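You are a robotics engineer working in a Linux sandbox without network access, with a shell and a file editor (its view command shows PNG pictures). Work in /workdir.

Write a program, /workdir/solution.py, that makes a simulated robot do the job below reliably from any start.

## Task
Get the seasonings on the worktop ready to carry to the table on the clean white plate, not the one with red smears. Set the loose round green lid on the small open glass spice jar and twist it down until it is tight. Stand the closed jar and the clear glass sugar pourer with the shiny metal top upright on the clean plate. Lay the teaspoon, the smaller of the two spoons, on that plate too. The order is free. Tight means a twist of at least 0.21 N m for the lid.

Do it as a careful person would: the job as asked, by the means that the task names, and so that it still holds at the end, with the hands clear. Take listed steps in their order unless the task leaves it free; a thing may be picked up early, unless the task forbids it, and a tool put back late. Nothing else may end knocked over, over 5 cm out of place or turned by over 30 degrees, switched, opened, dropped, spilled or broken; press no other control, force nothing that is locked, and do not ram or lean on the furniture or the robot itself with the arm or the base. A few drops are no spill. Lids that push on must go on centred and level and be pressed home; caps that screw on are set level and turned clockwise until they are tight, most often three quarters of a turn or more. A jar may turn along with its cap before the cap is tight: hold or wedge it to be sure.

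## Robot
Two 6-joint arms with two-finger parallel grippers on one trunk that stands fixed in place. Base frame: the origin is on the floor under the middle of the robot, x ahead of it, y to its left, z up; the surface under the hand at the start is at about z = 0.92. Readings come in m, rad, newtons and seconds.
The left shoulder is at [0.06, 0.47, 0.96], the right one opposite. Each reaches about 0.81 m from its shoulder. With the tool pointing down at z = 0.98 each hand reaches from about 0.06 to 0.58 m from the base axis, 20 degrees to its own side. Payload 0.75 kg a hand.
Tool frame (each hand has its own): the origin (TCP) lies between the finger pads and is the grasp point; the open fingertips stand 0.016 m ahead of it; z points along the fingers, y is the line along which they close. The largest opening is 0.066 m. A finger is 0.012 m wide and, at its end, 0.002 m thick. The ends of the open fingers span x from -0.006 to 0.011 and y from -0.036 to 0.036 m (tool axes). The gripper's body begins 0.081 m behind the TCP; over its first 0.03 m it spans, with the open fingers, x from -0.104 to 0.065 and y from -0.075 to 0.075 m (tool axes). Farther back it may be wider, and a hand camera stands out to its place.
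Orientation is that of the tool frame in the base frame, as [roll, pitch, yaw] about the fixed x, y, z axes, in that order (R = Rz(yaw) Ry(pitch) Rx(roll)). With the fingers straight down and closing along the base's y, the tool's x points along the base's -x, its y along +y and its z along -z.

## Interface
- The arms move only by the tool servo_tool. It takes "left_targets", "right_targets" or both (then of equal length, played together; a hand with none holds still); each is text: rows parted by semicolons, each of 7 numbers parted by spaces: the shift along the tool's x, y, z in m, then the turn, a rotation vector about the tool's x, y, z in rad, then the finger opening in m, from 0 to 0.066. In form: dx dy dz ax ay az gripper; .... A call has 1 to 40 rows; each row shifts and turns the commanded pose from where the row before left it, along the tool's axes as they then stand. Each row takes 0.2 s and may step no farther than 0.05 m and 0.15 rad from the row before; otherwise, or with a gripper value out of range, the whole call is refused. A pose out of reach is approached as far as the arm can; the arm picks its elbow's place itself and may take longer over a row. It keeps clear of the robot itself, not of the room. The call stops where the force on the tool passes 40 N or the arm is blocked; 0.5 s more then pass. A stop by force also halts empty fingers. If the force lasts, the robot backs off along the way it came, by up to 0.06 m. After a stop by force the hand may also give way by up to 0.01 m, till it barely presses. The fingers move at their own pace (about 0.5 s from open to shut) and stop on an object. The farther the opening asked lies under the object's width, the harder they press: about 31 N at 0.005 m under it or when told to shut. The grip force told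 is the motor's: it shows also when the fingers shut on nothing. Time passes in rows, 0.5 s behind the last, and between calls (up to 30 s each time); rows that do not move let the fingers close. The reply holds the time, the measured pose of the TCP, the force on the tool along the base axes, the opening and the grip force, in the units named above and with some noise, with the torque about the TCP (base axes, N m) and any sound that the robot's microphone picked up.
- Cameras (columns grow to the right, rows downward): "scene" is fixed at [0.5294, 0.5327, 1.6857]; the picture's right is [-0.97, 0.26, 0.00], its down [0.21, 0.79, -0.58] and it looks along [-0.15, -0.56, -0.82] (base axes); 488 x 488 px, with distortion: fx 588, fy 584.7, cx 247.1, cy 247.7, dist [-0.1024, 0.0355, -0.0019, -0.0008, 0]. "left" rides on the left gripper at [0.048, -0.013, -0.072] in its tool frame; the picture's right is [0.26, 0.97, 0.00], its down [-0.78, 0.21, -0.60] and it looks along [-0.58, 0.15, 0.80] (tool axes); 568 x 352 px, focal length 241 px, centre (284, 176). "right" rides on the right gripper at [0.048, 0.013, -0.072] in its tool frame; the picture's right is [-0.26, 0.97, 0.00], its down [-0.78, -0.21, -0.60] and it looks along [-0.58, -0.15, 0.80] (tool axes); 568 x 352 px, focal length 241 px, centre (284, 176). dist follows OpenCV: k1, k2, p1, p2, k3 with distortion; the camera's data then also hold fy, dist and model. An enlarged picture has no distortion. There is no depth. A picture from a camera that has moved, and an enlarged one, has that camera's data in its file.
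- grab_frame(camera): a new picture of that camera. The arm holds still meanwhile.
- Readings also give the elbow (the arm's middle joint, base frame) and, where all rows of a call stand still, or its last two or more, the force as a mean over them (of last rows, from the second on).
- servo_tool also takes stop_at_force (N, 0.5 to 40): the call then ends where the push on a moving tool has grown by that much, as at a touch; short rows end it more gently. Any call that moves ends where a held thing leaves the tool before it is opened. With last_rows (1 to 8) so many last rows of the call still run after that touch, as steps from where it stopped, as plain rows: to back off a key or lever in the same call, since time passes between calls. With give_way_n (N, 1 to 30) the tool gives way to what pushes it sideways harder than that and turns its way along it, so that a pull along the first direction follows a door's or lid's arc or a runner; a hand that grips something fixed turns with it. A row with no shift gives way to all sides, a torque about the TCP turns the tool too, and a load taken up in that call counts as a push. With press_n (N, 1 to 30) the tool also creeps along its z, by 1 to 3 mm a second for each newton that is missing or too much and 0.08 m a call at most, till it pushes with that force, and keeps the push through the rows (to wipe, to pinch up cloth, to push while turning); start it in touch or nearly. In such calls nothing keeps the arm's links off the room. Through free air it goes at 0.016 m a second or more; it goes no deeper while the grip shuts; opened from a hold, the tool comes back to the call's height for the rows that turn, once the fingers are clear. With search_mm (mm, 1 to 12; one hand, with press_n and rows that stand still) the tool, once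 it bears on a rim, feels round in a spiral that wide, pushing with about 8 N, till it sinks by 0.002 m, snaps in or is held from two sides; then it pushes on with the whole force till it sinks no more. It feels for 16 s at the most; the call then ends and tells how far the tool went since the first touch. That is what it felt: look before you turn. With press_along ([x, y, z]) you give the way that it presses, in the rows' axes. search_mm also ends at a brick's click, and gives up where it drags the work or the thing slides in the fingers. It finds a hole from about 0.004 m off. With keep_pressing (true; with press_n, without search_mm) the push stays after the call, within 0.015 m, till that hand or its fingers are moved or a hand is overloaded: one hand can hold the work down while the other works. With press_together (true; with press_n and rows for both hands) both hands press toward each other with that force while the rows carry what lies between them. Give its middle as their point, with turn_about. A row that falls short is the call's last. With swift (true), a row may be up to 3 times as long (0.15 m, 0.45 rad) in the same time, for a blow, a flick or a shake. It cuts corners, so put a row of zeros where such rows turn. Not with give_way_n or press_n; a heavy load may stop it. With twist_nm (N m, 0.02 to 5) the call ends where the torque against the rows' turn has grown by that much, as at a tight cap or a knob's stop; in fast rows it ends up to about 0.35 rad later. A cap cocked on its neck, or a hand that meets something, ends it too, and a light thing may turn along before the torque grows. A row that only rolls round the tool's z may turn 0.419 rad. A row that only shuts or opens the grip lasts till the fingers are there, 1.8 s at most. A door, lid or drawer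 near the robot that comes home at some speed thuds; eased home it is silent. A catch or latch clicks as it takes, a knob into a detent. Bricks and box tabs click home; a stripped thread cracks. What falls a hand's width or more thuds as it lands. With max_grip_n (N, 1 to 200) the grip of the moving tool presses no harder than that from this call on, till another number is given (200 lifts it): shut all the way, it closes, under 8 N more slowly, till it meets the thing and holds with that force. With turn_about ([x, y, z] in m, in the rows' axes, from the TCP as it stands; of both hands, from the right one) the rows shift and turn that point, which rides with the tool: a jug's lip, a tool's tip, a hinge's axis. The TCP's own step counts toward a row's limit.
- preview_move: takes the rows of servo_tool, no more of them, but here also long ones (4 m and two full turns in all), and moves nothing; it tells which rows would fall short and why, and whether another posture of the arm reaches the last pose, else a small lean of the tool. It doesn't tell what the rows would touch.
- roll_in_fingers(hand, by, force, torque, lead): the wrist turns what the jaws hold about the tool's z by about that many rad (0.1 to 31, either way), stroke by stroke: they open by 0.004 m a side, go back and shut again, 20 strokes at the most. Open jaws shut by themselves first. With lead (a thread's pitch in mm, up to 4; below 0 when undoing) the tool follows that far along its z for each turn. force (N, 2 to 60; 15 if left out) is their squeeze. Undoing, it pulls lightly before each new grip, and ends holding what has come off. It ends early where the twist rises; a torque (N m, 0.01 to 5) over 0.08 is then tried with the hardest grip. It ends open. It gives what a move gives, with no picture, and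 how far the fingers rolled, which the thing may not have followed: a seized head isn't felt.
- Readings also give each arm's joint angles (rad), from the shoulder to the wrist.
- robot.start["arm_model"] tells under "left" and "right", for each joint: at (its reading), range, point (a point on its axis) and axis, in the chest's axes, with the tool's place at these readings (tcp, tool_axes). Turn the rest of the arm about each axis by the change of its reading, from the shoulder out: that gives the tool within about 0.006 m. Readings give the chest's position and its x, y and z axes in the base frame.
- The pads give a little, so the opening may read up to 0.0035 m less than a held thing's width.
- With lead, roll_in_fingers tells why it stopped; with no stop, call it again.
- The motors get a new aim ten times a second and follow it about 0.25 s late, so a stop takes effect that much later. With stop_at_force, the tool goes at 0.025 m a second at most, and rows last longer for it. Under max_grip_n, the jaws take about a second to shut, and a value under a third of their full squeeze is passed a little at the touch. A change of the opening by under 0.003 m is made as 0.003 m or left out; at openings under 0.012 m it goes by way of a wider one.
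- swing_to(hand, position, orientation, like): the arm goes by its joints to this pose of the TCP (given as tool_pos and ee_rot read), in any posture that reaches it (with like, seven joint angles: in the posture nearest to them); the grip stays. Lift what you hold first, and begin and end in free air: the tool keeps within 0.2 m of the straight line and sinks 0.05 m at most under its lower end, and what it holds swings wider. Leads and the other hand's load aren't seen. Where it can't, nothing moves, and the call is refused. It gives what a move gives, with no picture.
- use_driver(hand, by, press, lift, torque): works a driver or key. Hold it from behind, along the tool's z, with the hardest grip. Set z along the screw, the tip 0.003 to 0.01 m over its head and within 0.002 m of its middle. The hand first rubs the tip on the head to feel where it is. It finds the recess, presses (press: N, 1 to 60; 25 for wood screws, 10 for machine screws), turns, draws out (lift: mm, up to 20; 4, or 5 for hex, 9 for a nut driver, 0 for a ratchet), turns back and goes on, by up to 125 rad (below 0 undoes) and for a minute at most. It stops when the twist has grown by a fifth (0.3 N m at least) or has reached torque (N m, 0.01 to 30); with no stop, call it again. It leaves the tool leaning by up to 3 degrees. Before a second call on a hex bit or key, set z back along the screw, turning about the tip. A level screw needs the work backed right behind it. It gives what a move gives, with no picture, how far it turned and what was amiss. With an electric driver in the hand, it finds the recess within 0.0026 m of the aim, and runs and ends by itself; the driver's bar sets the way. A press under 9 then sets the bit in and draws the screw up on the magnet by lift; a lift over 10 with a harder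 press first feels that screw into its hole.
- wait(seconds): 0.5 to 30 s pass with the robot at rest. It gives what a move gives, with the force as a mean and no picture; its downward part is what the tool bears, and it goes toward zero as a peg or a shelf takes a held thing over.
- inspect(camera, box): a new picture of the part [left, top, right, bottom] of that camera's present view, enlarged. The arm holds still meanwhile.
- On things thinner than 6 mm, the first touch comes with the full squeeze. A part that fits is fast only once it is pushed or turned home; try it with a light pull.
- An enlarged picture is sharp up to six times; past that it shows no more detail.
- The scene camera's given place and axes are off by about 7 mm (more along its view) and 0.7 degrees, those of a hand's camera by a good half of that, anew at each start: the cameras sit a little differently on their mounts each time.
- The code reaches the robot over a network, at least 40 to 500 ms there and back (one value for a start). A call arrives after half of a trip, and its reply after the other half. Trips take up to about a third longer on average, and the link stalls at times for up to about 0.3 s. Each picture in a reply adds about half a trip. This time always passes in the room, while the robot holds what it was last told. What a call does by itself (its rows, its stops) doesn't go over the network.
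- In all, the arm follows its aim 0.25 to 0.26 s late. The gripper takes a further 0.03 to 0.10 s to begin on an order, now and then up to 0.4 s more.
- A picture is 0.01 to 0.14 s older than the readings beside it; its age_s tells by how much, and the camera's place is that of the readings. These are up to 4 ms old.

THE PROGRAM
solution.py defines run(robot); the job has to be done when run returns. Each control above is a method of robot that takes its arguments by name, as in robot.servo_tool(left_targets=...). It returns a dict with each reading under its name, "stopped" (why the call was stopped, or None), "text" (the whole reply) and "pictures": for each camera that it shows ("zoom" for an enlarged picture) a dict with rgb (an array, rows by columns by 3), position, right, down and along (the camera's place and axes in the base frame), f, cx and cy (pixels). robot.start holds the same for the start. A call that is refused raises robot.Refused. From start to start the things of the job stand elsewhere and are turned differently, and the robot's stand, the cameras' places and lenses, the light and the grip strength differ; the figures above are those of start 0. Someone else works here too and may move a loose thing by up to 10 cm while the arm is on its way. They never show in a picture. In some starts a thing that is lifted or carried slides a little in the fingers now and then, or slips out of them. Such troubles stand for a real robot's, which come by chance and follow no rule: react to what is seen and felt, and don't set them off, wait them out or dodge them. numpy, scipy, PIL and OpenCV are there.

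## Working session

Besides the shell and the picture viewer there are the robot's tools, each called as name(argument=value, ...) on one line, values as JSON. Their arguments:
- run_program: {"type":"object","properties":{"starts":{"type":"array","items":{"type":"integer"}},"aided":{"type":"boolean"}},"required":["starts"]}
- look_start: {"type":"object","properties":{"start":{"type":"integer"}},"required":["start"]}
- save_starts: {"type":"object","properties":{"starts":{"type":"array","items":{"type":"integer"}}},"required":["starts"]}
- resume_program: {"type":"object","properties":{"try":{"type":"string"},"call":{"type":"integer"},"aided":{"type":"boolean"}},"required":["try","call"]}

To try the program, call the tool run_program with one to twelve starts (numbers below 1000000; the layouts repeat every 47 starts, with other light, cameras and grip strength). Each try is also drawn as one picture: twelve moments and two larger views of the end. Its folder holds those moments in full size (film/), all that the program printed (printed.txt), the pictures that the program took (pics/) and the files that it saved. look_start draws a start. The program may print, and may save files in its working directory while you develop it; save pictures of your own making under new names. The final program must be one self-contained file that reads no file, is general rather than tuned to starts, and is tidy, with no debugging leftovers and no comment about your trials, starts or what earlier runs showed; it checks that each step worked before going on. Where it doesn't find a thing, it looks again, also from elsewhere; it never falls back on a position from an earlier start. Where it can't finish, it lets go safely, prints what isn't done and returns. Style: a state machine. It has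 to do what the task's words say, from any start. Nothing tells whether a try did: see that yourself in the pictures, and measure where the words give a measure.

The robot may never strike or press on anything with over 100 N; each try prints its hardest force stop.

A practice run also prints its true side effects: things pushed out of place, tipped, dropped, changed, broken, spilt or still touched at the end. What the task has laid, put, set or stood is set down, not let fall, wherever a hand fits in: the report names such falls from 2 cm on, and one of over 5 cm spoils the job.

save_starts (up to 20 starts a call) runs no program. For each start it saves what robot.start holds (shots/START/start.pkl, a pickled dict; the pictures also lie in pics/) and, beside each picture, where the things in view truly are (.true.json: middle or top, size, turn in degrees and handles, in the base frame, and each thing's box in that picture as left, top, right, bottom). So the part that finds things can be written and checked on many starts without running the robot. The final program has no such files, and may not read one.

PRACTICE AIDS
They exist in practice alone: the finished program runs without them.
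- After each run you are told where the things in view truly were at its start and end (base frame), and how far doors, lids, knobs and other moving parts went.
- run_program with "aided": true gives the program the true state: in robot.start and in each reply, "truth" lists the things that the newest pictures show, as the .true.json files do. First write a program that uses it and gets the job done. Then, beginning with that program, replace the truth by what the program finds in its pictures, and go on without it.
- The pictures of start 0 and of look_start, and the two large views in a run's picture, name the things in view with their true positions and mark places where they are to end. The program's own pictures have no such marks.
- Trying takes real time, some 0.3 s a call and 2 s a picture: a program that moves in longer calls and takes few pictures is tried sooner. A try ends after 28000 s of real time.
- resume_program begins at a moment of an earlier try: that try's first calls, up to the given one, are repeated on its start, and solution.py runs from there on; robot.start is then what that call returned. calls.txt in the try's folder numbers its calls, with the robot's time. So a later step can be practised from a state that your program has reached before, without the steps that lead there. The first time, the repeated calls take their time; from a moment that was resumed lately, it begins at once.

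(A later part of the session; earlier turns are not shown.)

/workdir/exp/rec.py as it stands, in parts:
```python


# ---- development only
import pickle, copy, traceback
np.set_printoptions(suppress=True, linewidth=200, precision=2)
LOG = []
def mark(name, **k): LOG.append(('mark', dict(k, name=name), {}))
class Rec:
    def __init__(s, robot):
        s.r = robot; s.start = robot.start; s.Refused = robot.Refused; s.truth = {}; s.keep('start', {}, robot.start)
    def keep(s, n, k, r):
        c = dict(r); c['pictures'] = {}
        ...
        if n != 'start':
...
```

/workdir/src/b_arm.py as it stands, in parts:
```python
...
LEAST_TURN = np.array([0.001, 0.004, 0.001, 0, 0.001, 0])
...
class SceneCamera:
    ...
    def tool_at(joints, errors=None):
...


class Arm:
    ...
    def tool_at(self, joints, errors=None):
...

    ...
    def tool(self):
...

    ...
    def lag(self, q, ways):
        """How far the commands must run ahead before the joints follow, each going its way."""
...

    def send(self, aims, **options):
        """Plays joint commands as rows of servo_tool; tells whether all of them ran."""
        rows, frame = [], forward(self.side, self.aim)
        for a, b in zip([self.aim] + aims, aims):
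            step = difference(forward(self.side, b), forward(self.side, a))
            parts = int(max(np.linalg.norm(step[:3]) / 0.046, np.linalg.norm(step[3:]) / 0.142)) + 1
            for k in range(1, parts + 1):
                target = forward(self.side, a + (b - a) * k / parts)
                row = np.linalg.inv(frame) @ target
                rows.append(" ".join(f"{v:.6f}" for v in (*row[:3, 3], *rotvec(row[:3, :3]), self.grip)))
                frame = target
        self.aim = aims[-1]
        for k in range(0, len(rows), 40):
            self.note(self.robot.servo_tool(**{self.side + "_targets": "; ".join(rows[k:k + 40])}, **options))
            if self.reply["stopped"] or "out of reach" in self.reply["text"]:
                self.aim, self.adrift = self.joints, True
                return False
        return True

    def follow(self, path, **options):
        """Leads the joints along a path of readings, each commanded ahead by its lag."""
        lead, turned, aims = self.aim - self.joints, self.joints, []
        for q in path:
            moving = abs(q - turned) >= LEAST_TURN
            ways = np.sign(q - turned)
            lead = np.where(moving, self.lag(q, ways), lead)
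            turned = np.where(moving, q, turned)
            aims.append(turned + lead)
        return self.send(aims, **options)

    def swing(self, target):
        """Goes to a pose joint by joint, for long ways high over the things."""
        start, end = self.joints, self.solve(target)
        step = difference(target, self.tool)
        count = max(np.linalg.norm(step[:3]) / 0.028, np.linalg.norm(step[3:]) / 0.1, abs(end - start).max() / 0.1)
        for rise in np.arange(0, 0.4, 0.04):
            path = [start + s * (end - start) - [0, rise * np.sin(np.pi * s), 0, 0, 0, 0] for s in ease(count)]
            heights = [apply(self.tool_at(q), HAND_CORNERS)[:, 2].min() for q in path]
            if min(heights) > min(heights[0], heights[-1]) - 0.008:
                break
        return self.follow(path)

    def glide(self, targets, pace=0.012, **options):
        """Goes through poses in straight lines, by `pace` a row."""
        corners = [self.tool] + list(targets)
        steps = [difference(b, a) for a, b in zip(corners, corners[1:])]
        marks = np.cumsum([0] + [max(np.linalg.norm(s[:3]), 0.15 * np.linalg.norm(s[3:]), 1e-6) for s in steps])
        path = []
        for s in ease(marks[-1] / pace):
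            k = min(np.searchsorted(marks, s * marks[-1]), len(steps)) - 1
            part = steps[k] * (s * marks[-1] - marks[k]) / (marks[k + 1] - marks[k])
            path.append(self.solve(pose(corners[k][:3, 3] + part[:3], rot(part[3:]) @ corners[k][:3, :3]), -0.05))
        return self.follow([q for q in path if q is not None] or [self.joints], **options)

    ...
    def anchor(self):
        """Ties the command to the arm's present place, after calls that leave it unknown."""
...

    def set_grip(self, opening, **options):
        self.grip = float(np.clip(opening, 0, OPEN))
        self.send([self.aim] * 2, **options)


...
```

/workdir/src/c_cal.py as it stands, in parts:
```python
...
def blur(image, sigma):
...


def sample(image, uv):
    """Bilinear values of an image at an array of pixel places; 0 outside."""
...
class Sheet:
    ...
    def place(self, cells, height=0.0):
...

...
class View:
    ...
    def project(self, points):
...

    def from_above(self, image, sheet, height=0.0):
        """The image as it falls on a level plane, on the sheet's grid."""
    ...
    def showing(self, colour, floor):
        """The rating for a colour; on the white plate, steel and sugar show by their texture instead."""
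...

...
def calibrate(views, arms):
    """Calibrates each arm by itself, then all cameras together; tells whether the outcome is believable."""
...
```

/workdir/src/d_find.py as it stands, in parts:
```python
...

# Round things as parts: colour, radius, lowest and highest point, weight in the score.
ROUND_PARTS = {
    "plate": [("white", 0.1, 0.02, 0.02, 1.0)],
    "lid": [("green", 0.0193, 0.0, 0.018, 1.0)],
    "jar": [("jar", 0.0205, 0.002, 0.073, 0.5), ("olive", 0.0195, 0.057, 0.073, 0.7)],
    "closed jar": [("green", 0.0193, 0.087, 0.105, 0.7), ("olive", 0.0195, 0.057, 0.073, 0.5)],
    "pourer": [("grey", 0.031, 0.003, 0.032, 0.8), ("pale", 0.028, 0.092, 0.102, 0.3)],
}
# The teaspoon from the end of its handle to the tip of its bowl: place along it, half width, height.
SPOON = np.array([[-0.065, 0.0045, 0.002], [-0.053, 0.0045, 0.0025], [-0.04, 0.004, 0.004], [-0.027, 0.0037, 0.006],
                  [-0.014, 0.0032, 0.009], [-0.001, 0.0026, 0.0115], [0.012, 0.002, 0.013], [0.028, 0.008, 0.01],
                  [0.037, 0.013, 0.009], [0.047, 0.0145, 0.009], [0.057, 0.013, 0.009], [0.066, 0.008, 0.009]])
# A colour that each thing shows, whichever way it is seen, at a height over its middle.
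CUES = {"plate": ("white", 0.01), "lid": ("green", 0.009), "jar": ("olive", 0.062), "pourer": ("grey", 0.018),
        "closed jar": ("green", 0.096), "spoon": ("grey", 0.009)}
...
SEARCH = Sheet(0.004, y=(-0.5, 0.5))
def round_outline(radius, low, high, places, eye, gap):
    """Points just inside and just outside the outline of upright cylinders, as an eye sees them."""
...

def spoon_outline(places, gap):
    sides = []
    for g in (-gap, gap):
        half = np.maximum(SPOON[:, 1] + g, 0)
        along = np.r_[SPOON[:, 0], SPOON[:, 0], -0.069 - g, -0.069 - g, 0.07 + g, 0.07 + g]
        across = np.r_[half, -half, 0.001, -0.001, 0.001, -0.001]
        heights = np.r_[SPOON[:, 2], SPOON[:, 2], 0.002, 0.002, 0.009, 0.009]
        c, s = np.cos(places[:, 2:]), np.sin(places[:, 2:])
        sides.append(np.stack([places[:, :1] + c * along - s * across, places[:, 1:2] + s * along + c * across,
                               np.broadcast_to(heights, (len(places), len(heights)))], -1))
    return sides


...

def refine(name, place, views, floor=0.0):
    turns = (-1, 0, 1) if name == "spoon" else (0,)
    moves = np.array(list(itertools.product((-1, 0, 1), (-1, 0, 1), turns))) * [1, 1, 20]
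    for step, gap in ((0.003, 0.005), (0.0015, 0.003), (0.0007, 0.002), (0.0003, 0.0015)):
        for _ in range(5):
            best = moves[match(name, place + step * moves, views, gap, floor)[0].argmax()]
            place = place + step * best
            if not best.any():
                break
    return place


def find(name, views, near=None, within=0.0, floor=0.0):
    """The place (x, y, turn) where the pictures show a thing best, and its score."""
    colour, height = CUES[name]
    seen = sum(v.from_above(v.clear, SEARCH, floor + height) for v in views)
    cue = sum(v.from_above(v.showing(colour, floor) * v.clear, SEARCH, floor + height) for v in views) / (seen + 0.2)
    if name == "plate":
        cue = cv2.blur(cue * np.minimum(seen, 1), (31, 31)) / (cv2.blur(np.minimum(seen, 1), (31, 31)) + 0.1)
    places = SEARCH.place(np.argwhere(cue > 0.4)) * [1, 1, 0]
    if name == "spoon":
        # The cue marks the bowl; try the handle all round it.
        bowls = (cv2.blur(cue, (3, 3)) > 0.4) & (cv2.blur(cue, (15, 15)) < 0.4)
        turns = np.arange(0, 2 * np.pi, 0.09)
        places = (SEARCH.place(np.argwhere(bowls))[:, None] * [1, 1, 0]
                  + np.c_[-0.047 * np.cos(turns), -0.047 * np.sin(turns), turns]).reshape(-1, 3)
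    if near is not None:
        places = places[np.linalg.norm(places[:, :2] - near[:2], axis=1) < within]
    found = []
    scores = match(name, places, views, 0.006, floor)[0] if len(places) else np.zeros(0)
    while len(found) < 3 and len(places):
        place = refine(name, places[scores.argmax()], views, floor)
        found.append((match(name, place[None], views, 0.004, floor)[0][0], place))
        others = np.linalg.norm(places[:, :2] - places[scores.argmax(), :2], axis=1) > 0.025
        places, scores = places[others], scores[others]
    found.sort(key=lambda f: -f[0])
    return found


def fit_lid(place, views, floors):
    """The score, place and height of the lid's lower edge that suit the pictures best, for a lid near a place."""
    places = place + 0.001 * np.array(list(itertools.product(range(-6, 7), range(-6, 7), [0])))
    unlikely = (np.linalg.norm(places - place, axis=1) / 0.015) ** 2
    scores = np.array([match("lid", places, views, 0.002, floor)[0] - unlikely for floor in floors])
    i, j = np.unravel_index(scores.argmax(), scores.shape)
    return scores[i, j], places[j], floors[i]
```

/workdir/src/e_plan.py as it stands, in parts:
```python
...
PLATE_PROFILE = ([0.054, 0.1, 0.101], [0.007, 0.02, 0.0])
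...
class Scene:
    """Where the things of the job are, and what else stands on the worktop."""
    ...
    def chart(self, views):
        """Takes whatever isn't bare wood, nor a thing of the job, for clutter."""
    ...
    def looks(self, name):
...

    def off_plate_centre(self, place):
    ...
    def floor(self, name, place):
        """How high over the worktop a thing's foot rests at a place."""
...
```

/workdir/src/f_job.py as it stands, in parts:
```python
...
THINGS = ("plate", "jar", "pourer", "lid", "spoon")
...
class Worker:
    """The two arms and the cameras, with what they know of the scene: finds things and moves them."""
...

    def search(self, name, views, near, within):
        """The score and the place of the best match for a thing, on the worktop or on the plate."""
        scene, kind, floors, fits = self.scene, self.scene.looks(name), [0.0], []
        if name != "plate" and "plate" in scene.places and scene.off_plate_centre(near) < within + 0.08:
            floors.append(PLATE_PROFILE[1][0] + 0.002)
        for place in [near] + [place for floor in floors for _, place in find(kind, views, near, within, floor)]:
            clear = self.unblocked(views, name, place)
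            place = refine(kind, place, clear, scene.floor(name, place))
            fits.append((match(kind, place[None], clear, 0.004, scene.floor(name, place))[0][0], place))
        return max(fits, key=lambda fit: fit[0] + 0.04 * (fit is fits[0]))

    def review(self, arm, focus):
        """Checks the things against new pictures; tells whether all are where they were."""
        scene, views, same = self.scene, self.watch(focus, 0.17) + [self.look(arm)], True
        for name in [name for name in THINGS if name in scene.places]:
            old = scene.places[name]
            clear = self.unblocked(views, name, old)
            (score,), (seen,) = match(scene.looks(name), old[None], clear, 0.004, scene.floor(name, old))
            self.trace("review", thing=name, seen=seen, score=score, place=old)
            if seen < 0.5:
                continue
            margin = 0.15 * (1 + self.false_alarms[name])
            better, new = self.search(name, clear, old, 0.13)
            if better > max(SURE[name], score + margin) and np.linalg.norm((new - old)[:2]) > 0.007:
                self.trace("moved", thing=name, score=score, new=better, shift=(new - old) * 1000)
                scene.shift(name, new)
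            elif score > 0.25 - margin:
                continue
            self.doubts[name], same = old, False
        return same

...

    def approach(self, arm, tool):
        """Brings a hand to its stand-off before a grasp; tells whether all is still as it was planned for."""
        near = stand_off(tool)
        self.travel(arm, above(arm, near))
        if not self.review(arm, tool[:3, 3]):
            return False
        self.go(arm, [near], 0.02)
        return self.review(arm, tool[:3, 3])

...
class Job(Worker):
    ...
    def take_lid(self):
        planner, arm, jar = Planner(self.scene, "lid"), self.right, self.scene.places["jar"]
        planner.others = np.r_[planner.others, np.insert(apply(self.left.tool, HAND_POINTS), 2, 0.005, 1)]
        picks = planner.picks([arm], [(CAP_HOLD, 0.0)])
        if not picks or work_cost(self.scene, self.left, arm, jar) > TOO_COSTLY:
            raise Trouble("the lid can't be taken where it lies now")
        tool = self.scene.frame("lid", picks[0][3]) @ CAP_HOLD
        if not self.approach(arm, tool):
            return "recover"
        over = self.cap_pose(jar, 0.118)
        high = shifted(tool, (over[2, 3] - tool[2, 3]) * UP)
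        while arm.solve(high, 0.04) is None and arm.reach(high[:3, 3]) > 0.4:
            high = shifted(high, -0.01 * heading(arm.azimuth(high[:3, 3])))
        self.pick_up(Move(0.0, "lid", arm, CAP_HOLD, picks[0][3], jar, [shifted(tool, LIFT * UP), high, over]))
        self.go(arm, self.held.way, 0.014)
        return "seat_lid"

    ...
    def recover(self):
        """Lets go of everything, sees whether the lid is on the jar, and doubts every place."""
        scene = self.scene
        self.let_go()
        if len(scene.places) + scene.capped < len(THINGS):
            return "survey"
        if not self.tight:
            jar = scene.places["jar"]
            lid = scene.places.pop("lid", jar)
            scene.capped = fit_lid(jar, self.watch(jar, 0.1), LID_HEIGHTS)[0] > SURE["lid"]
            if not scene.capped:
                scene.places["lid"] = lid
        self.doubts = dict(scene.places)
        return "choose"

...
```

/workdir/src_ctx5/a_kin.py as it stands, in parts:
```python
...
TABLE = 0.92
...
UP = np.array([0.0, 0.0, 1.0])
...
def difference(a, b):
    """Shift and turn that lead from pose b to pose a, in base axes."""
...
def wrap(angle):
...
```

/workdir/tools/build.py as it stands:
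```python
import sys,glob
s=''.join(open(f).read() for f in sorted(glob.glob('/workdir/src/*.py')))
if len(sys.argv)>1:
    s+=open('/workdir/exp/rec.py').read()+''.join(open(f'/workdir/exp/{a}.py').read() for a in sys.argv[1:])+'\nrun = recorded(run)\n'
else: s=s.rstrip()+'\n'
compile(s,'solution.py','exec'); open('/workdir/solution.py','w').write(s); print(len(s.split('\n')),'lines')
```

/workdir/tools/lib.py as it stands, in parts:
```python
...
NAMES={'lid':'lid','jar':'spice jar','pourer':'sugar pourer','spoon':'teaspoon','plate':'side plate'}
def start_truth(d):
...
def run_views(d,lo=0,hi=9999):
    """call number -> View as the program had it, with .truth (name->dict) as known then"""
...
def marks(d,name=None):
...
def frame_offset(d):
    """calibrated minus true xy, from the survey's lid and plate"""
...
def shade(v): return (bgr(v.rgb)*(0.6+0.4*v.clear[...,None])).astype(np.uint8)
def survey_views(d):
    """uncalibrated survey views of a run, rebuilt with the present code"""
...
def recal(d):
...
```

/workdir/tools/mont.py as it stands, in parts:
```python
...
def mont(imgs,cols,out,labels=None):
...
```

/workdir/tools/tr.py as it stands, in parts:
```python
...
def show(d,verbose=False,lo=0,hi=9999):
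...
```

```bash
cd /workdir; free -m; ls -la runs | grep 014; for d in runs/014_*; do echo $d; ls $d | head; done; cat > /tmp/t.sh <<'E'
python3 /workdir/tools/tr.py "$@" | grep -v 'shut \|state \| down \|carried\|at grasp' | cut -c1-150
E
bash /tmp/t.sh runs/014_start4
```

```text
               total        used        free      shared  buff/cache   available
Mem:            3984         357        3522          13         326        3627
Swap:              0           0           0
drwxr-xr-x  4 agent agent 4096 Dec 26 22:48 014_start12
drwxr-xr-x  4 agent agent 4096 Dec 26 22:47 014_start13
drwxr-xr-x  4 agent agent 4096 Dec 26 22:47 014_start19
drwxr-xr-x  4 agent agent 4096 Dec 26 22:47 014_start2
drwxr-xr-x  4 agent agent 4096 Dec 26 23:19 014_start30
drwxr-xr-x  4 agent agent 4096 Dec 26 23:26 014_start4
drwxr-xr-x  4 agent agent 4096 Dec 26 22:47 014_start7
drwxr-xr-x  4 agent agent 4096 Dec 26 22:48 014_start8
runs/014_start12
pics
printed.txt
solution.py
runs/014_start13
pics
printed.txt
solution.py
runs/014_start19
pics
printed.txt
solution.py
runs/014_start2
pics
printed.txt
solution.py
runs/014_start30
calls.txt
film
film.png
log.pkl
pics
printed.txt
solution.py
runs/014_start4
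calls.txt
film
film.png
log.pkl
pics
printed.txt
solution.py
runs/014_start7
pics
printed.txt
solution.py
runs/014_start8
pics
printed.txt
solution.py
     rv: pla 0.88 [3. 2.], jar 0.62 [2. 3.], pou 0.66 [4. 2.], lid 0.91 [3. 1.], spo 0.76 [4. 2.]
46 95s surveyed ok=True
46 95s plan spoon cost=3.771 right goal=[309. 146. 101.] p0.70
67 144s placed spoon goal=[309. 146. 101.] z15 tilt 18
72 152s again spoon score=0.659 shift=[  9.3   1.3 -22. ] err=[-1.   4.1] z15 tilt 18
72 152s plan jar cost=2.701 right goal=[ 331. -175.   47.] p0.75
92 197s placed jar goal=[ 331. -175.   47.] z50 tilt 0
97 204s again jar score=0.629 shift=[-1.   0.1  0. ] err=[-1.3  0.2] z50 tilt 0
     rv: jar 0.22/0.5
111 233s moved jar score=0.219 new=0.573 shift=[-9.1  4.   0. ]
     rv: pou 0.29/0.6
111 233s moved pourer score=0.288 new=0.463 shift=[-7.9 17.4  0. ]
122 254s again plate score=0.843 shift=[0.2 0.5 0. ] err=[0.  0.6] z10 tilt 0
125 254s again jar score=0.613 shift=[ 8.7 -4.7  0. ] err=[-1.3  0.1] z50 tilt 0
128 254s again pourer score=0.766 shift=[  8.2 -15.7   0. ] err=[0.7 1.7] z67 tilt 0
131 254s again lid score=0.944 shift=[-0.2  0.8  0. ] err=[-0.2  0.4] z9 tilt 0
134 254s again spoon score=0.679 shift=[ 0. -2.  8.] err=[-1.   2.1] z15 tilt 18
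     rv: jar 0.22/0.5
148 298s moved jar score=0.216 new=0.474 shift=[-9.   4.5  0. ]
     rv: pou 0.32/0.6
159 319s again plate score=0.824 shift=[-0.1  0.   0. ] err=[-0.1  0.6] z10 tilt 0
162 319s again jar score=0.624 shift=[ 8.4 -5.5  0. ] err=[-0.9 -0.6] z50 tilt 0
165 319s again pourer score=0.757 shift=[-0.3  0.1  0. ] err=[0.4 1.8] z67 tilt 0
168 319s again lid score=0.96 shift=[-0.2  0.   0. ] err=[-0.4  0.4] z9 tilt 0
171 319s again spoon score=0.664 shift=[ 0.   0.2 -6. ] err=[-1.   2.3] z15 tilt 18
     rv: jar 0.28/0.5
185 363s moved jar score=0.277 new=0.493 shift=[-8.9 -1.5  0. ]
     rv: pou 0.35/0.6
196 384s again plate score=0.848 shift=[-0.1 -0.3  0. ] err=[-0.2  0.3] z10 tilt 0
199 384s again jar score=0.613 shift=[ 7.5 -1.   0. ] err=[-1.3  0.1] z50 tilt 0
202 384s again pourer score=0.769 shift=[ 0.3 -0.   0. ] err=[0.7 1.8] z67 tilt 0
205 384s again lid score=0.954 shift=[-0.3  0.   0. ] err=[-0.7  0.4] z9 tilt 0
208 384s again spoon score=0.684 shift=[ 0.  -0.2  0. ] err=[-1.   2.1] z15 tilt 18
     rv: jar 0.29/0.5
223 429s moved jar score=0.289 new=0.524 shift=[-9.7 -1.4  0. ]
     rv: pou 0.31/0.6
234 450s again plate score=0.841 shift=[0.2 0.1 0. ] err=[-0.   0.4] z10 tilt 0
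237 450s again jar score=0.619 shift=[9.1 0.8 0. ] err=[-1.2 -0.1] z50 tilt 0
240 450s again pourer score=0.758 shift=[-0.3 -0.   0. ] err=[0.4 1.8] z67 tilt 0
243 450s again lid score=0.962 shift=[0.3 0.  0. ] err=[-0.4  0.4] z9 tilt 0
246 450s again spoon score=0.676 shift=[ 0.7 -1.4 -6. ] err=[-0.3  0.7] z15 tilt 18
     rv: jar 0.25/0.5
260 493s moved jar score=0.249 new=0.532 shift=[-9.1  4.7  0. ]
     rv: pou 0.30/0.6
260 493s moved pourer score=0.304 new=0.46 shift=[-0.5  7.4  0. ]
271 513s again plate score=0.839 shift=[-0.1  0.   0. ] err=[-0.1  0.4] z10 tilt 0
274 513s again jar score=0.605 shift=[ 7.6 -4.7  0. ] err=[-0.9 -0.9] z50 tilt 0
277 513s again pourer score=0.759 shift=[ 0.4 -7.5  0. ] err=[0.3 1.7] z67 tilt 0
280 513s again lid score=0.96 shift=[0. 0. 0.] err=[-0.4  0.4] z9 tilt 0
283 513s again spoon score=0.668 shift=[-0.4 -3.  20. ] err=[-0.7 -2.3] z15 tilt 18
     rv: jar 0.32/0.5
297 557s moved jar score=0.321 new=0.564 shift=[-8.7  5.   0. ]
     rv: pou 0.31/0.6
297 557s moved pourer score=0.307 new=0.465 shift=[-0.5  7.4  0. ]
308 577s again plate score=0.84 shift=[0.2 0.  0. ] err=[0.1 0.4] z10 tilt 0
311 577s again jar score=0.64 shift=[ 7.4 -4.1  0. ] err=[-0.6  0.6] z50 tilt 0
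314 577s again pourer score=0.777 shift=[ 0.8 -8.7  0. ] err=[0.6 0.4] z67 tilt 0
317 577s again lid score=0.953 shift=[-0.1  0.   0. ] err=[-0.5  0.4] z9 tilt 0
320 577s again spoon score=0.659 shift=[  0.4  -0.8 -12. ] err=[-0.3 -3.1] z15 tilt 18
     rv: jar 0.26/0.5
334 620s moved jar score=0.258 new=0.504 shift=[-8.8  4.   0. ]
     rv: pou 0.29/0.6
334 620s moved pourer score=0.286 new=0.442 shift=[-0.5  8.1  0. ]
345 640s again plate score=0.837 shift=[-0.2  0.1  0. ] err=[-0.1  0.5] z10 tilt 0
348 640s again jar score=0.618 shift=[ 7.5 -4.7  0. ] err=[-0.9 -0.2] z50 tilt 0
351 640s again pourer score=0.759 shift=[ 0.4 -6.8  0. ] err=[0.5 1.7] z67 tilt 0
354 640s again lid score=0.956 shift=[0.  0.3 0. ] err=[-0.5  0.7] z9 tilt 0
357 640s again spoon score=0.681 shift=[ 0.  -1.4  8. ] err=[-0.3 -4.5] z15 tilt 18
     rv: jar 0.24/0.5
374 688s moved jar score=0.239 new=0.552 shift=[-10.1  -2.3   0. ]
     rv: pou 0.32/0.6
385 708s again plate score=0.846 shift=[0.2 0.  0. ] err=[0.1 0.5] z10 tilt 0
388 708s again jar score=0.603 shift=[9.5 1.8 0. ] err=[-0.8 -0.3] z50 tilt 0
391 708s again pourer score=0.771 shift=[0.3 0.1 0. ] err=[0.8 1.8] z67 tilt 0
394 708s again lid score=0.959 shift=[ 0.  -0.3  0. ] err=[-0.5  0.4] z9 tilt 0
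397 708s again spoon score=0.648 shift=[ 0.   1.6 -2. ] err=[-0.3 -2.9] z15 tilt 18
```

```bash
cd /workdir && for d in runs/014_start{2,7,8,12,13,19}; do echo $d $(ls $d/pics | wc -l) $(cat $d/printed.txt); done; dmesg 2>/dev/null | tail -5; ls -la --time-style=full-iso runs/014_start30/pics | awk '{print $7,$9}' | sed -n '4~14p' | cut -c1-8,19- | tr '\n' ' '; bash /tmp/t.sh runs/014_start30
cat > /tmp/p6.py <<'E'
exec(open('/workdir/tools/lib.py').read())
d='runs/014_start4'; V=run_views(d,105,111); m=[m for m in marks(d,'review') if m['call']==111 and m['thing']=='jar'][0]
ims=[]
for n,v in V.items():
    im=shade(v)
    for colour,r,lo,hi,w in ROUND_PARTS['jar']:
        for pts in round_outline(r,lo,hi,m['place'][None],v.eye-TABLE*UP,0.0)[:1]:
            for p in v.project(pts[0]+TABLE*UP): cv2.circle(im,tuple(int(x) for x in p),2,(0,0,255),-1)
    ims.append(im)
mont(ims,3,'/tmp/a.png',list(V))
E
python3 /tmp/p6.py
```

```text
runs/014_start2 50
runs/014_start7 50
runs/014_start8 50
runs/014_start12 50
runs/014_start13 50
runs/014_start19 50
00:00:00 000_left.json 00:00:00 019_left.json 00:00:00 039_right.json 00:00:00 056_scene.json 00:00:00 067_zoom.json 00:00:00 089_zoom.json 00:00:00 100_right.json 00:00:00 122_zoom.json 00:00:00 135_right.json 00:00:00 164_left.json 00:00:00 239_zoom.json 00:00:00 247_zoom.json 00:00:00 257_zoom.json 00:00:00 266_zoom.json 00:00:00 288_zoom.json 00:00:00 304_zoom.json 00:00:00 317_zoom.json 00:00:00 324_zoom.json      rv: pla 0.90 [4. 1.], jar 0.66 [3. 0.], pou 0.67 [5. 1.], lid 0.91 [5. 1.], spo 0.76 [5. 0.]
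46 96s surveyed ok=True
46 96s plan spoon cost=2.139 left goal=[296. 191. 101.] p0.70
66 144s placed spoon goal=[296. 191. 101.] z17 tilt 21
71 151s again spoon score=0.744 shift=[  3.6  -0.6 -16. ] err=[-0.8  0.1] z17 tilt 21
71 151s plan jar cost=2.419 right goal=[ 385. -150.   45.] p0.50
90 193s placed jar goal=[ 385. -150.   45.] z50 tilt 0
95 199s again jar score=0.695 shift=[ 1.1 -0.4  0. ] err=[-0.5 -0.9] z50 tilt 0
118 252s lid lid score=0.729 shift=[0. 2. 0.] floor=0.11 err=[-0.8  2.2] z119 tilt 0
126 267s over lid miss=[-0.4 -0.8 -0.2 -0.4  0.2 -0.2]
127 servo_tool >> the right tool went since the first touch: [0.0006, 0.0005, -0.0108] | stopped in row 5 (right hand): it sank and bears again, or is
127 274s sought lid miss=[  1.6   1.4 -15.8   0.9   0.3  -0.1] sank=0.011 z99 tilt 5
129 274s lid lid score=0.621 shift=[1. 0. 0.] floor=0.089 err=[-1.2  1.5] z99 tilt 5
134 283s lid lid score=0.73 shift=[0. 0. 0.] floor=0.088 err=[-2.2  0.5] z98 tilt 0
148 307s stroke lid torques=[5, 3, 4, 5, 1, 4, 3, 4, 6, 7]
153 314s lid lid score=0.714 shift=[ 0. -1.  0.] floor=0.087 err=[-1.2  0.5] z97 tilt 1
168 340s stroke lid torques=[3, 1, 4, 1, 3, 5, 9, 9, 6, 6]
173 347s lid lid score=0.712 shift=[-1. -1.  0.] floor=0.086 err=[-1.2  0.5] z95 tilt 0
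189 373s stroke lid torques=[5, 8, 0, 6, 9, 26, 35, 32, 45, 41, 41]
198 servo_tool >> left hand out of reach, approached as far as the arm can: row 6 (row 6: the arm can't take that pose from this posture; short by 0.0
203 406s again plate score=0.833 shift=[0.2 1.2 0. ] err=[-0.1  1.2] z10 tilt 0
206 406s again jar score=0.784 shift=[-1.1  0.1  0. ] err=[-1.3  0.6] z50 tilt 0
209 406s again pourer score=0.799 shift=[0.  0.6 0. ] err=[0.1 0.9] z67 tilt 0
212 406s again spoon score=0.742 shift=[ -11.9   90.7 3051.2] err=[-12.7  90.8] z17 tilt 21
212 406s plan spoon cost=0.527 left goal=[296. 192. 101.] p0.00
     rv: spo 0.08/0.6
216 426s moved spoon score=0.079 new=0.517 shift=[   12.6   -90.2 -3034. ]
220 438s again spoon score=0.667 shift=[ -0.5  -0.9 -10. ] err=[-0.6 -0.3] z17 tilt 21
220 438s plan jar cost=2.696 left goal=[342. 240. -39.] p0.90
242 491s placed jar goal=[342. 240. -39.] z56 tilt 0
247 497s again jar score=0.806 shift=[ 2.9 -2.9  0. ] err=[-1.2  0.8] z56 tilt 0
247 497s plan pourer cost=2.93 left goal=[358. 175. -45.] p0.80
268 546s placed pourer goal=[358. 175. -45.] z74 tilt 0
272 550s again pourer score=0.595 shift=[-4.8 -1.4  0. ] err=[-5.4 -0. ] z74 tilt 0
275 550s again plate score=0.724 shift=[-0.5  0.   0. ] err=[-0.6  1.2] z10 tilt 0
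278 550s again jar score=0.754 shift=[-1.3  1.   0. ] err=[-2.5  1.8] z56 tilt 0
281 550s again pourer score=0.603 shift=[-0.4 -1.   0. ] err=[-5.8 -1. ] z74 tilt 0
284 550s again spoon score=0.679 shift=[-0.6 -0.1  0. ] err=[-1.2 -0.4] z17 tilt 22
```

View /tmp/a.png

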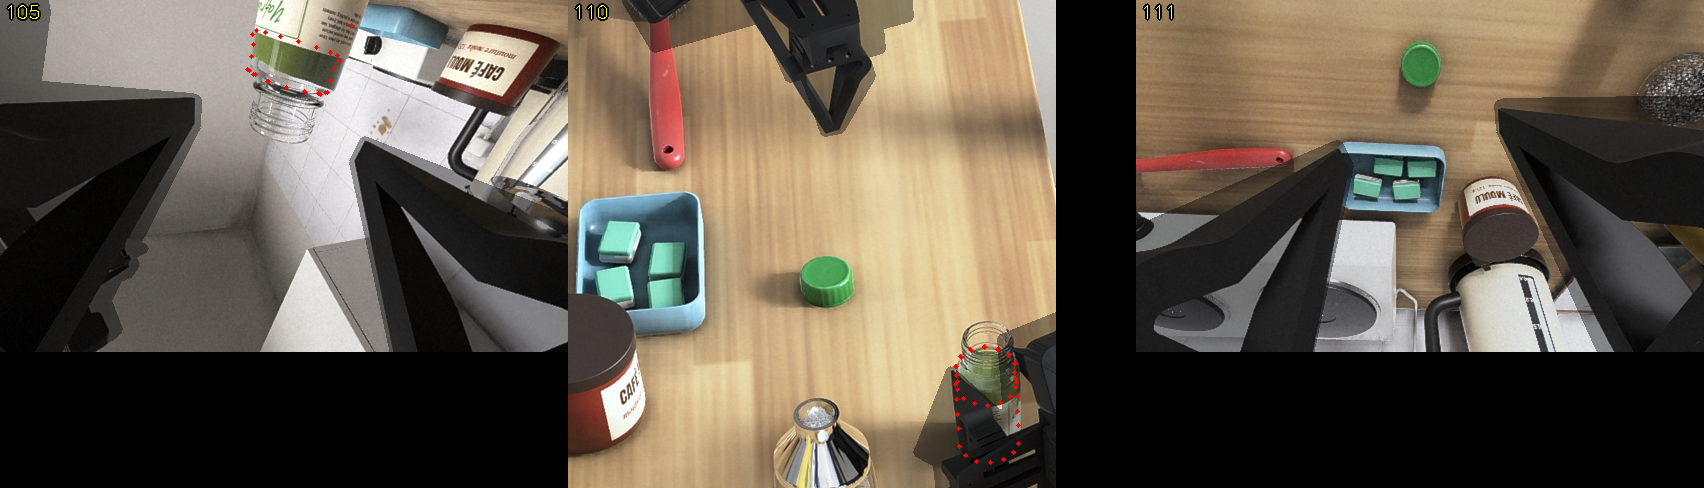

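```bash
cd /workdir && cat > /tmp/p7.py <<'E'
exec(open('/workdir/tools/lib.py').read())
import resource,cProfile,pstats
def mem(t): print(t,'%.0f MB'%(resource.getrusage(0).ru_maxrss/1e3),'cpu %.1f'%time.process_time(),'wall %.1f'%(time.time()-t0))
t0=time.time(); mem('start')
arms,V=survey_views('runs/014_start4'); V=[v for v in V if v.zoom or v.owner.side!='scene']; mem('views')
pr=cProfile.Profile(); pr.enable()
print(calibrate(V,list(arms.values()))); mem('cal')
j=Worker.__new__(Worker); j.scene=Scene(); j.held=None
for name in THINGS:
    sc,pl=j.search(name,V,np.array([.45,0,0]),1.0); j.scene.places[name]=pl; mem(name)
j.scene.chart(V); mem('chart')
pr.disable(); pstats.Stats(pr).sort_stats('tottime').print_stats(12)
E
python3 /tmp/p7.py 2>&1 | grep -v '^$' | cut -c1-150; python3 -c "
import numpy,cv2; print(numpy.__version__,cv2.__version__,cv2.getNumThreads())"; env | grep -i thread; grep -c . runs/014_start30/calls.txt; head -3 runs/014_start30/calls.txt | cut -c1-200
```

```text
start 85 MB cpu 0.6 wall 0.0
views 427 MB cpu 1.6 wall 1.0
True
cal 573 MB cpu 42.4 wall 35.0
plate 573 MB cpu 43.6 wall 36.1
jar 573 MB cpu 45.3 wall 37.9
pourer 573 MB cpu 50.4 wall 42.9
lid 573 MB cpu 51.6 wall 44.1
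spoon 1328 MB cpu 83.9 wall 74.5
chart 1328 MB cpu 83.9 wall 74.5
         11198943 function calls (11198935 primitive calls) in 73.513 seconds
   Ordered by: internal time
   List reduced from 251 to 12 due to restriction <12>
   ncalls  tottime  percall  cumtime  percall filename:lineno(function)
    49828   17.380    0.000   17.380    0.000 {matchTemplate}
    38700   15.698    0.000   15.711    0.000 /workdir/src/c_cal.py:86(project)
     3024    4.146    0.001    7.485    0.002 /workdir/src/d_find.py:37(spoon_outline)
    76284    3.179    0.000    3.179    0.000 {remap}
    57204    2.964    0.000   18.667    0.000 /workdir/src/d_find.py:62(<genexpr>)
     1338    2.384    0.002    2.384    0.002 {blur}
      554    2.266    0.004    2.266    0.004 {GaussianBlur}
    16044    1.918    0.000    4.133    0.000 /workdir/src/d_find.py:22(round_outline)
   348077    1.690    0.000    1.690    0.000 {built-in method numpy.asarray}
     1056    1.576    0.001   21.090    0.020 /workdir/src/c_cal.py:157(match_grain)
       80    1.486    0.019    6.559    0.082 /workdir/src/c_cal.py:211(adjust)
2.3.5 4.12.0 2
284
1 1.0 s swing_to
2 5.5 s servo_tool
3 6.7 s swing_to
```

```bash
cd /workdir && cat > tools/ov.py <<'E'
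"""python3 tools/ov.py RUN lo hi [call] : views of these calls with the outline of the things as the program had them at that call's last mark"""
exec(open('/workdir/tools/lib.py').read())
d,lo,hi=sys.argv[1],int(sys.argv[2]),int(sys.argv[3]); V=run_views(d,lo,hi); c=int(sys.argv[4]) if len(sys.argv)>4 else hi
m=[m for m in marks(d) if m['call']<=c][-1]; sc=Scene(); sc.places=dict(m['places'])
if 'place' in m and 'thing' in m: sc.places[m['thing']]=m['place']
ims=[]
for n,v in V.items():
    im=shade(v)
    for name,pl in sc.places.items():
        fl=m.get('floor',0) if name==m.get('thing') and 'floor' in m else sc.floor(name,pl)
        O=[spoon_outline(pl[None],0)[0]] if name=='spoon' else [round_outline(r,l,h,pl[None],v.eye-(TABLE+fl)*UP,0.0)[0] for c_,r,l,h,w in ROUND_PARTS[name]]
        for pts in O:
            for p in v.project(pts[0]+(TABLE+fl)*UP): cv2.circle(im,tuple(int(x) for x in p),2,(0,0,255),-1)
    ims.append(im)
mont(ims,3,'/tmp/a.png',list(V))
E
python3 tools/ov.py runs/014_start30 210 212; python3 tools/aims.py runs/014_start30 194 202; python3 tools/tr.py runs/014_start30 196 199 | cut -c1-500
```

```text
194 r 34 q [ 0.94 -0.57  1.39 -0.08  1.9  -0.21] dc [  147.  -945.   504.   -13.    28. -2376.] dq [  141.  -929.   497.   -10.    31. -2378.] lead [  7. -19.   8.  -3.  -3.   2.]
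195 l 2 q [-1.11  0.69  1.38  0.04 -0.4  -0.02] dc [0. 0. 0. 0. 0. 0.] dq [ 1.  4. -8. -7.  2. -9.] lead [ -4. -13. -11.  -6.   1.  25.]
196 l 8 q [-1.1   0.52  1.62  0.04 -0.48 -0.04] dc [   0. -200.  244.    7.  -81.  -25.] dq [   1. -174.  235.    2.  -78.  -22.] lead [ -6. -39.  -2.  -1.  -2.  21.]
197 l 9 q [-1.09  0.34  1.43  0.15 -0.12 -0.16] dc [   9. -176. -216.    6.  375.  -25.] dq [  15. -178. -191.  101.  359. -119.] lead [-12. -37. -26. -97.  14. 115.]
198 l 28 q [-1.07  0.27  1.43  0.29 -0.01 -0.31] dc [ 182. -907.   -6.   -1. 2003.  291.] dq [  22.  -69.    1.  146.  107. -154.] lead [ 148. -875.  -33. -243. 1910.  560.]
200 l 26 q [-0.92 -0.6   1.41  0.05  1.9   0.24] dc [ 148. -875.  -33. -243. 1910.  560.] dq [ 149. -871.  -19. -250. 1905.  560.] lead [ -1.  -7. -14.  -4.   4.   8.]
196 393s state look_again
198 servo_tool >> left hand out of reach, approached as far as the arm can: row 6 (row 6: the arm can't take that pose from this posture; short by 0.01 m and 0.035 rad)
198 398s state recover
```

View /tmp/a.png

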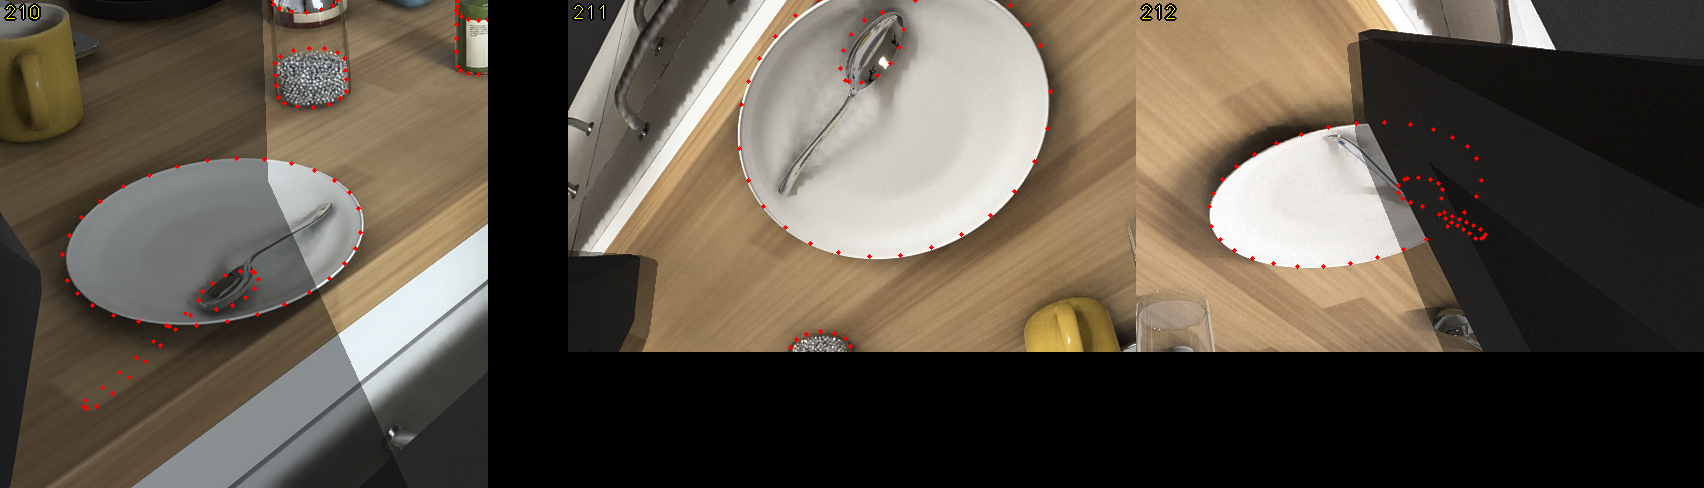

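```bash
cd /workdir && cat > /tmp/ed.py <<'E'
def sub(f,a,b,n=1):
    s=open(f).read(); assert s.count(a)>=1,(f,a); assert n!=1 or s.count(a)==1,(f,a,s.count(a)); open(f,'w').write(s.replace(a,b))
def between(f,a,b,new):
    s=open(f).read(); i=s.index(a); j=s.index(b,i); open(f,'w').write(s[:i]+new+s[j:])
A,B,C,D,P,F=['/workdir/src/'+n+'.py' for n in('a_kin','b_arm','c_cal','d_find','e_plan','f_job')]
E
cat > /tmp/e1.py <<'E'
exec(open('/tmp/ed.py').read())
between(D,'def spoon_outline','def refine','''def spoon_outline(part, places, gap):
    """Points just inside and just outside the outline of the spoon's handle or bowl."""
    rows, tip = SPOON[SPOON_PARTS[part]], (-0.069 if part == "handle" else 0.07)
    c, s, sides = np.cos(places[:, 2:]), np.sin(places[:, 2:]), []
    for g in (-gap, gap):
        half = np.maximum(rows[:, 1] + g, 0)
        along, across = np.r_[rows[:, 0], rows[:, 0], [tip + np.sign(tip) * g] * 2], np.r_[half, -half, 0.001, -0.001]
        heights = np.interp(along, SPOON[:, 0], SPOON[:, 2])
        sides.append(np.stack([places[:, :1] + c * along - s * across, places[:, 1:2] + s * along + c * across,
                               np.broadcast_to(heights, (len(places), len(heights)))], -1))
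    return sides


def match(name, places, views, gap, floor=0.0):
    """How well a thing's outline fits the pictures at each place (x, y, turn), and how much of it they show."""
    base, weights = (TABLE + floor) * UP, np.array([part[1] for part in PARTS[name]])
    total, seen = np.zeros((2, len(weights), len(places)))
    for k, (colour, _, shape) in enumerate(PARTS[name]):
        outline = spoon_outline(shape, places, gap) if name == "spoon" else None
        for view in views:
            inner, outer = (view.project(points + base)
                            for points in outline or round_outline(*shape, places, view.eye - base, gap))
            distance = np.linalg.norm(view.eye - base - places * [1, 1, 0], axis=1)
            shown = sample(view.clear, inner) * sample(view.clear, outer)
            shown *= np.minimum(0.001 * view.lens[0, 0] / distance[:, None], 1.7) ** 2
            step = sample(view.showing(colour, floor), inner) - sample(view.showing(colour, floor), outer)
            total[k] += (shown * step).mean(1)
            seen[k] += shown.mean(1)
    return weights @ (total / (seen + 0.1)), weights @ seen


''')
between(D,'# Round things as parts','# The teaspoon from','''# The things as parts: colour, share in the score, and shape (of round parts: radius, lowest and highest point).
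PARTS = {
    "plate": [("white", 1.0, (0.1, 0.02, 0.02))],
    "lid": [("green", 1.0, (0.0193, 0.0, 0.018))],
    "jar": [("jar", 0.42, (0.0205, 0.002, 0.073)), ("olive", 0.58, (0.0195, 0.057, 0.073))],
    "closed jar": [("green", 0.58, (0.0193, 0.087, 0.105)), ("olive", 0.42, (0.0195, 0.057, 0.073))],
    "pourer": [("grey", 0.73, (0.031, 0.003, 0.032)), ("pale", 0.27, (0.028, 0.092, 0.102))],
    "spoon": [("grey", 0.57, "handle"), ("grey", 0.43, "bowl")],
}
''')
sub(D,'''# A colour that each''','''SPOON_PARTS = {"handle": slice(0, 7), "bowl": slice(7, 12)}
# A colour that each''')
between(D,'def find(','def fit_lid','''def find(name, views, near, within, floor=0.0):
    """Up to three places (x, y, turn) where a thing might be, no farther than `within` from a point."""
    colour, height = CUES[name]
    seen = sum(v.from_above(v.clear, SEARCH, floor + height) for v in views)
    cue = sum(v.from_above(v.showing(colour, floor) * v.clear, SEARCH, floor + height) for v in views) / (seen + 0.2)
    if name == "plate":
        cue = cv2.blur(cue * np.minimum(seen, 1), (31, 31)) / (cv2.blur(np.minimum(seen, 1), (31, 31)) + 0.1)
    cells = cue > 0.4
    if name == "spoon":
        spots = blur(cue, 2) - blur(cue, 5)
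        cells = (spots > 0.1) & (spots == ndimage.maximum_filter(spots, 3))
    places = SEARCH.place(np.argwhere(cells)) * [1, 1, 0]
    if name == "spoon":
        # The cue marks the bowl; try the handle all round it.
        turns = np.arange(0, 2 * np.pi, 0.07)
        places = (places[:, None] + np.c_[-0.047 * np.cos(turns), -0.047 * np.sin(turns), turns]).reshape(-1, 3)
    places = places[np.linalg.norm(places[:, :2] - near[:2], axis=1) < within]
    found = []
    scores = match(name, places, views, 0.006, floor)[0] if len(places) else np.zeros(0)
    while len(found) < 3 and len(places):
        found.append(places[scores.argmax()])
        others = np.linalg.norm(places[:, :2] - found[-1][:2], axis=1) > 0.025
        places, scores = places[others], scores[others]
    return found


''')
between(F,'    def search(self','        for place in [near]','''    def search(self, name, views, near, within):
        """The score and the place of the best match for a thing, on the worktop or on the plate."""
        scene, kind, fits = self.scene, self.scene.looks(name), []
        places = [near] + find(kind, views, near, within)
        if name != "plate" and "plate" in scene.places and scene.off_plate_centre(near) < within + 0.08:
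            places += find(kind, views, scene.places["plate"], 0.09, PLATE_PROFILE[1][0] + 0.002)
''')
sub(F,'for place in [near] + [place for floor in floors for _, place in find(kind, views, near, within, floor)]:','for place in places:')
sub(F,'''            if seen < 0.5:
                continue
''','''            if seen < 0.5 or score > 0.55 or name == skip:
                continue
''')
sub(F,'def review(self, arm, focus):','def review(self, arm, focus, skip=None):')
sub(F,'def approach(self, arm, tool):','def approach(self, arm, tool, skip=None):')
sub(F,'''        if not self.review(arm, tool[:3, 3]):''','''        if not self.review(arm, tool[:3, 3], skip):''')
sub(F,'''        return self.review(arm, tool[:3, 3])''','''        return self.review(arm, tool[:3, 3], skip)''')
sub(F,'''        if not self.approach(arm, tool):
            return "recover"''','''        if not self.approach(arm, tool, skip="jar"):
            return "recover"''')
sub(F,'''        self.doubts = dict(scene.places)
        return "choose"''','''        self.doubts = {name: self.doubts.get(name, place) for name, place in scene.places.items()}
        return "choose"''')
# follow: go on after falling short
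between(B,'    def follow(self','    def swing(','''    def lead(self, path):
        """The commands that lead the joints along a path of readings, each ahead by its lag."""
        lead, turned, aims = self.aim - self.joints, self.joints, []
        for q in path:
            moving = abs(q - turned) >= LEAST_TURN
            lead = np.where(moving, self.lag(q, np.sign(q - turned)), lead)
            turned = np.where(moving, q, turned)
            aims.append(turned + lead)
        return aims

    def follow(self, path):
        """Follows a path of readings, and takes it up again where the servo falls short at a straight wrist."""
        for _ in range(3):
            if self.send(self.lead(path)):
                return True
            if self.reply["stopped"]:
                break
            self.anchor()
            path = path[np.argmin([np.linalg.norm(difference(self.tool_at(q), self.tool)) for q in path]):]
        return False

''')
sub(B,'def glide(self, targets, pace=0.012, **options):','def glide(self, targets, pace):')
sub(B,'or [self.joints], **options)','or [self.joints])')
sub(B,'def send(self, aims, **options):','def send(self, aims):')
sub(B,'rows[k:k + 40])}, **options))','rows[k:k + 40])}))')
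sub(B,'def set_grip(self, opening, **options):','def set_grip(self, opening):')
sub(B,'self.send([self.aim] * 2, **options)','self.send([self.aim] * 2)')
E
python3 /tmp/e1.py; sed -i "s/O=\[spoon_outline(pl\[None\],0)\[0\]\] if name=='spoon' else \[round_outline(r,l,h,pl\[None\],v.eye-(TABLE+fl)\*UP,0.0)\[0\] for c_,r,l,h,w in ROUND_PARTS\[name\]\]/O=[spoon_outline(sh,pl[None],0)[0] if name=='spoon' else round_outline(*sh,pl[None],v.eye-(TABLE+fl)*UP,0.0)[0] for c_,w,sh in PARTS[name]]/" tools/ov.py
cat > /tmp/p8.py <<'E'
exec(open('/workdir/tools/lib.py').read())
import resource
for d in sys.argv[1:]:
    arms,V,ok=recal(d); T=start_truth(d); t0=time.time()
    j=Worker.__new__(Worker); j.scene=Scene(); j.held=None; o=[]
    for name in THINGS:
        sc,pl=j.search(name,V,np.array([.45,0,0]),1.0); j.scene.places[name]=pl; e=(pl-T[name]) if name in T else pl*0
        o.append('%s %.2f (%.0f %.0f%s)'%(name[:3],sc,e[0]*1e3,e[1]*1e3,' %.0f'%np.degrees(wrap(e[2])) if name=='spoon' else ''))
    print(d[5:],ok,' '.join(o),'%.0fs %.0fMB'%(time.time()-t0,resource.getrusage(0).ru_maxrss/1e3),{str(c.dtype) for c in V[0].colours.values()},flush=True)
E
python3 /tmp/p8.py runs/014_start4 runs/014_start30 runs/013_start{0,3,5} runs/012_start21 runs/007_start{1,29}
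```

```text
014_start4 True pla 0.88 (3 2) jar 0.62 (3 2) pou 0.66 (4 2) lid 0.91 (3 2) spo 0.76 (4 2 1) 5s 572MB {'float32'}
014_start30 True pla 0.90 (4 1) jar 0.65 (3 1) pou 0.67 (5 1) lid 0.91 (5 1) spo 0.77 (5 0 1) 4s 770MB {'float32'}
013_start0 True pla 0.87 (2 1) jar 0.51 (2 1) pou 0.70 (2 1) lid 0.93 (3 1) spo 0.89 (3 2 0) 4s 770MB {'float32'}
013_start3 True pla 0.80 (2 -2) jar 0.53 (1 -2) pou 0.59 (3 -2) lid 0.89 (2 -2) spo 0.65 (2 -2 0) 4s 770MB {'float32'}
013_start5 True pla 0.87 (1 -2) jar 0.63 (0 -2) pou 0.70 (1 -2) lid 0.94 (1 -2) spo 0.89 (2 -2 0) 4s 770MB {'float32'}
012_start21 True pla 0.85 (-2 1) jar 0.54 (-1 0) pou 0.69 (-0 0) lid 0.91 (-1 1) spo 0.79 (0 1 -0) 3s 770MB {'float32'}
007_start1 True pla 0.92 (7 -1) jar 0.59 (6 -1) pou 0.62 (7 -1) lid 0.90 (7 -1) spo 0.79 (7 -1 -0) 3s 770MB {'float32'}
007_start29 True pla 0.85 (1 0) jar 0.60 (-0 0) pou 0.54 (2 1) lid 0.91 (2 0) spo 0.83 (2 -1 1) 3s 770MB {'float32'}
```

```bash
cd /workdir && cat > tools/replay_again.py <<'E'
"""re-runs every look_again search of runs with the present code; prints score and error vs truth"""
exec(open('/workdir/tools/lib.py').read())
for d in sys.argv[1:]:
    off=frame_offset(d); o={}
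    for m in marks(d,'again'):
        c=m['call']; name=m['thing']; W=list(run_views(d,c-2,c).values())
        if len(W)<3 or NAMES[name] not in m['truth']: continue
        j=Worker.__new__(Worker); j.scene=Scene(); j.held=None; j.scene.places=dict(m['places']); j.scene.capped='lid' not in m['places'] and name!='lid'
        hint=m['place']-m['shift']/1e3; j.scene.places[name]=hint
        sc,pl=j.search(name,W,hint,.13); t=m['truth'][NAMES[name]]; e=(pl[:2]-off[:2]-t['centre'][:2])*1e3
        o.setdefault(name[:3]+('*' if j.scene.floor(name,pl)>0 else ''),[]).append('%.2f/%.0f'%(sc,np.linalg.norm(e)))
    print(d[5:],' | '.join(k+' '+' '.join(v[:5]) for k,v in o.items()),flush=True)
E
python3 tools/replay_again.py runs/014_start30 runs/013_start{0,3,5}; python3 tools/build.py dev
```

```text
014_start30 spo* 0.75/0 0.71/0 0.72/0 0.68/1 | jar 0.69/1 0.78/1 | pla 0.83/1 0.72/1 | pou 0.80/1 | jar* 0.80/1 0.74/3 | pou* 0.60/5 0.61/5
013_start0 spo* 0.72/1 | jar 0.45/2 0.69/3 | jar* 0.64/2 | pou* 0.40/3
013_start3 spo* 0.71/1 0.67/1 | jar 0.58/1 0.74/1 0.74/1 | pla 0.77/0 | pou 0.54/1 | jar* 0.62/2 | pou* 0.47/5
013_start5 spo* 0.74/2 | jar 0.67/1 0.75/1 | jar* 0.63/4 | pou* 0.43/4
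1622 lines
```

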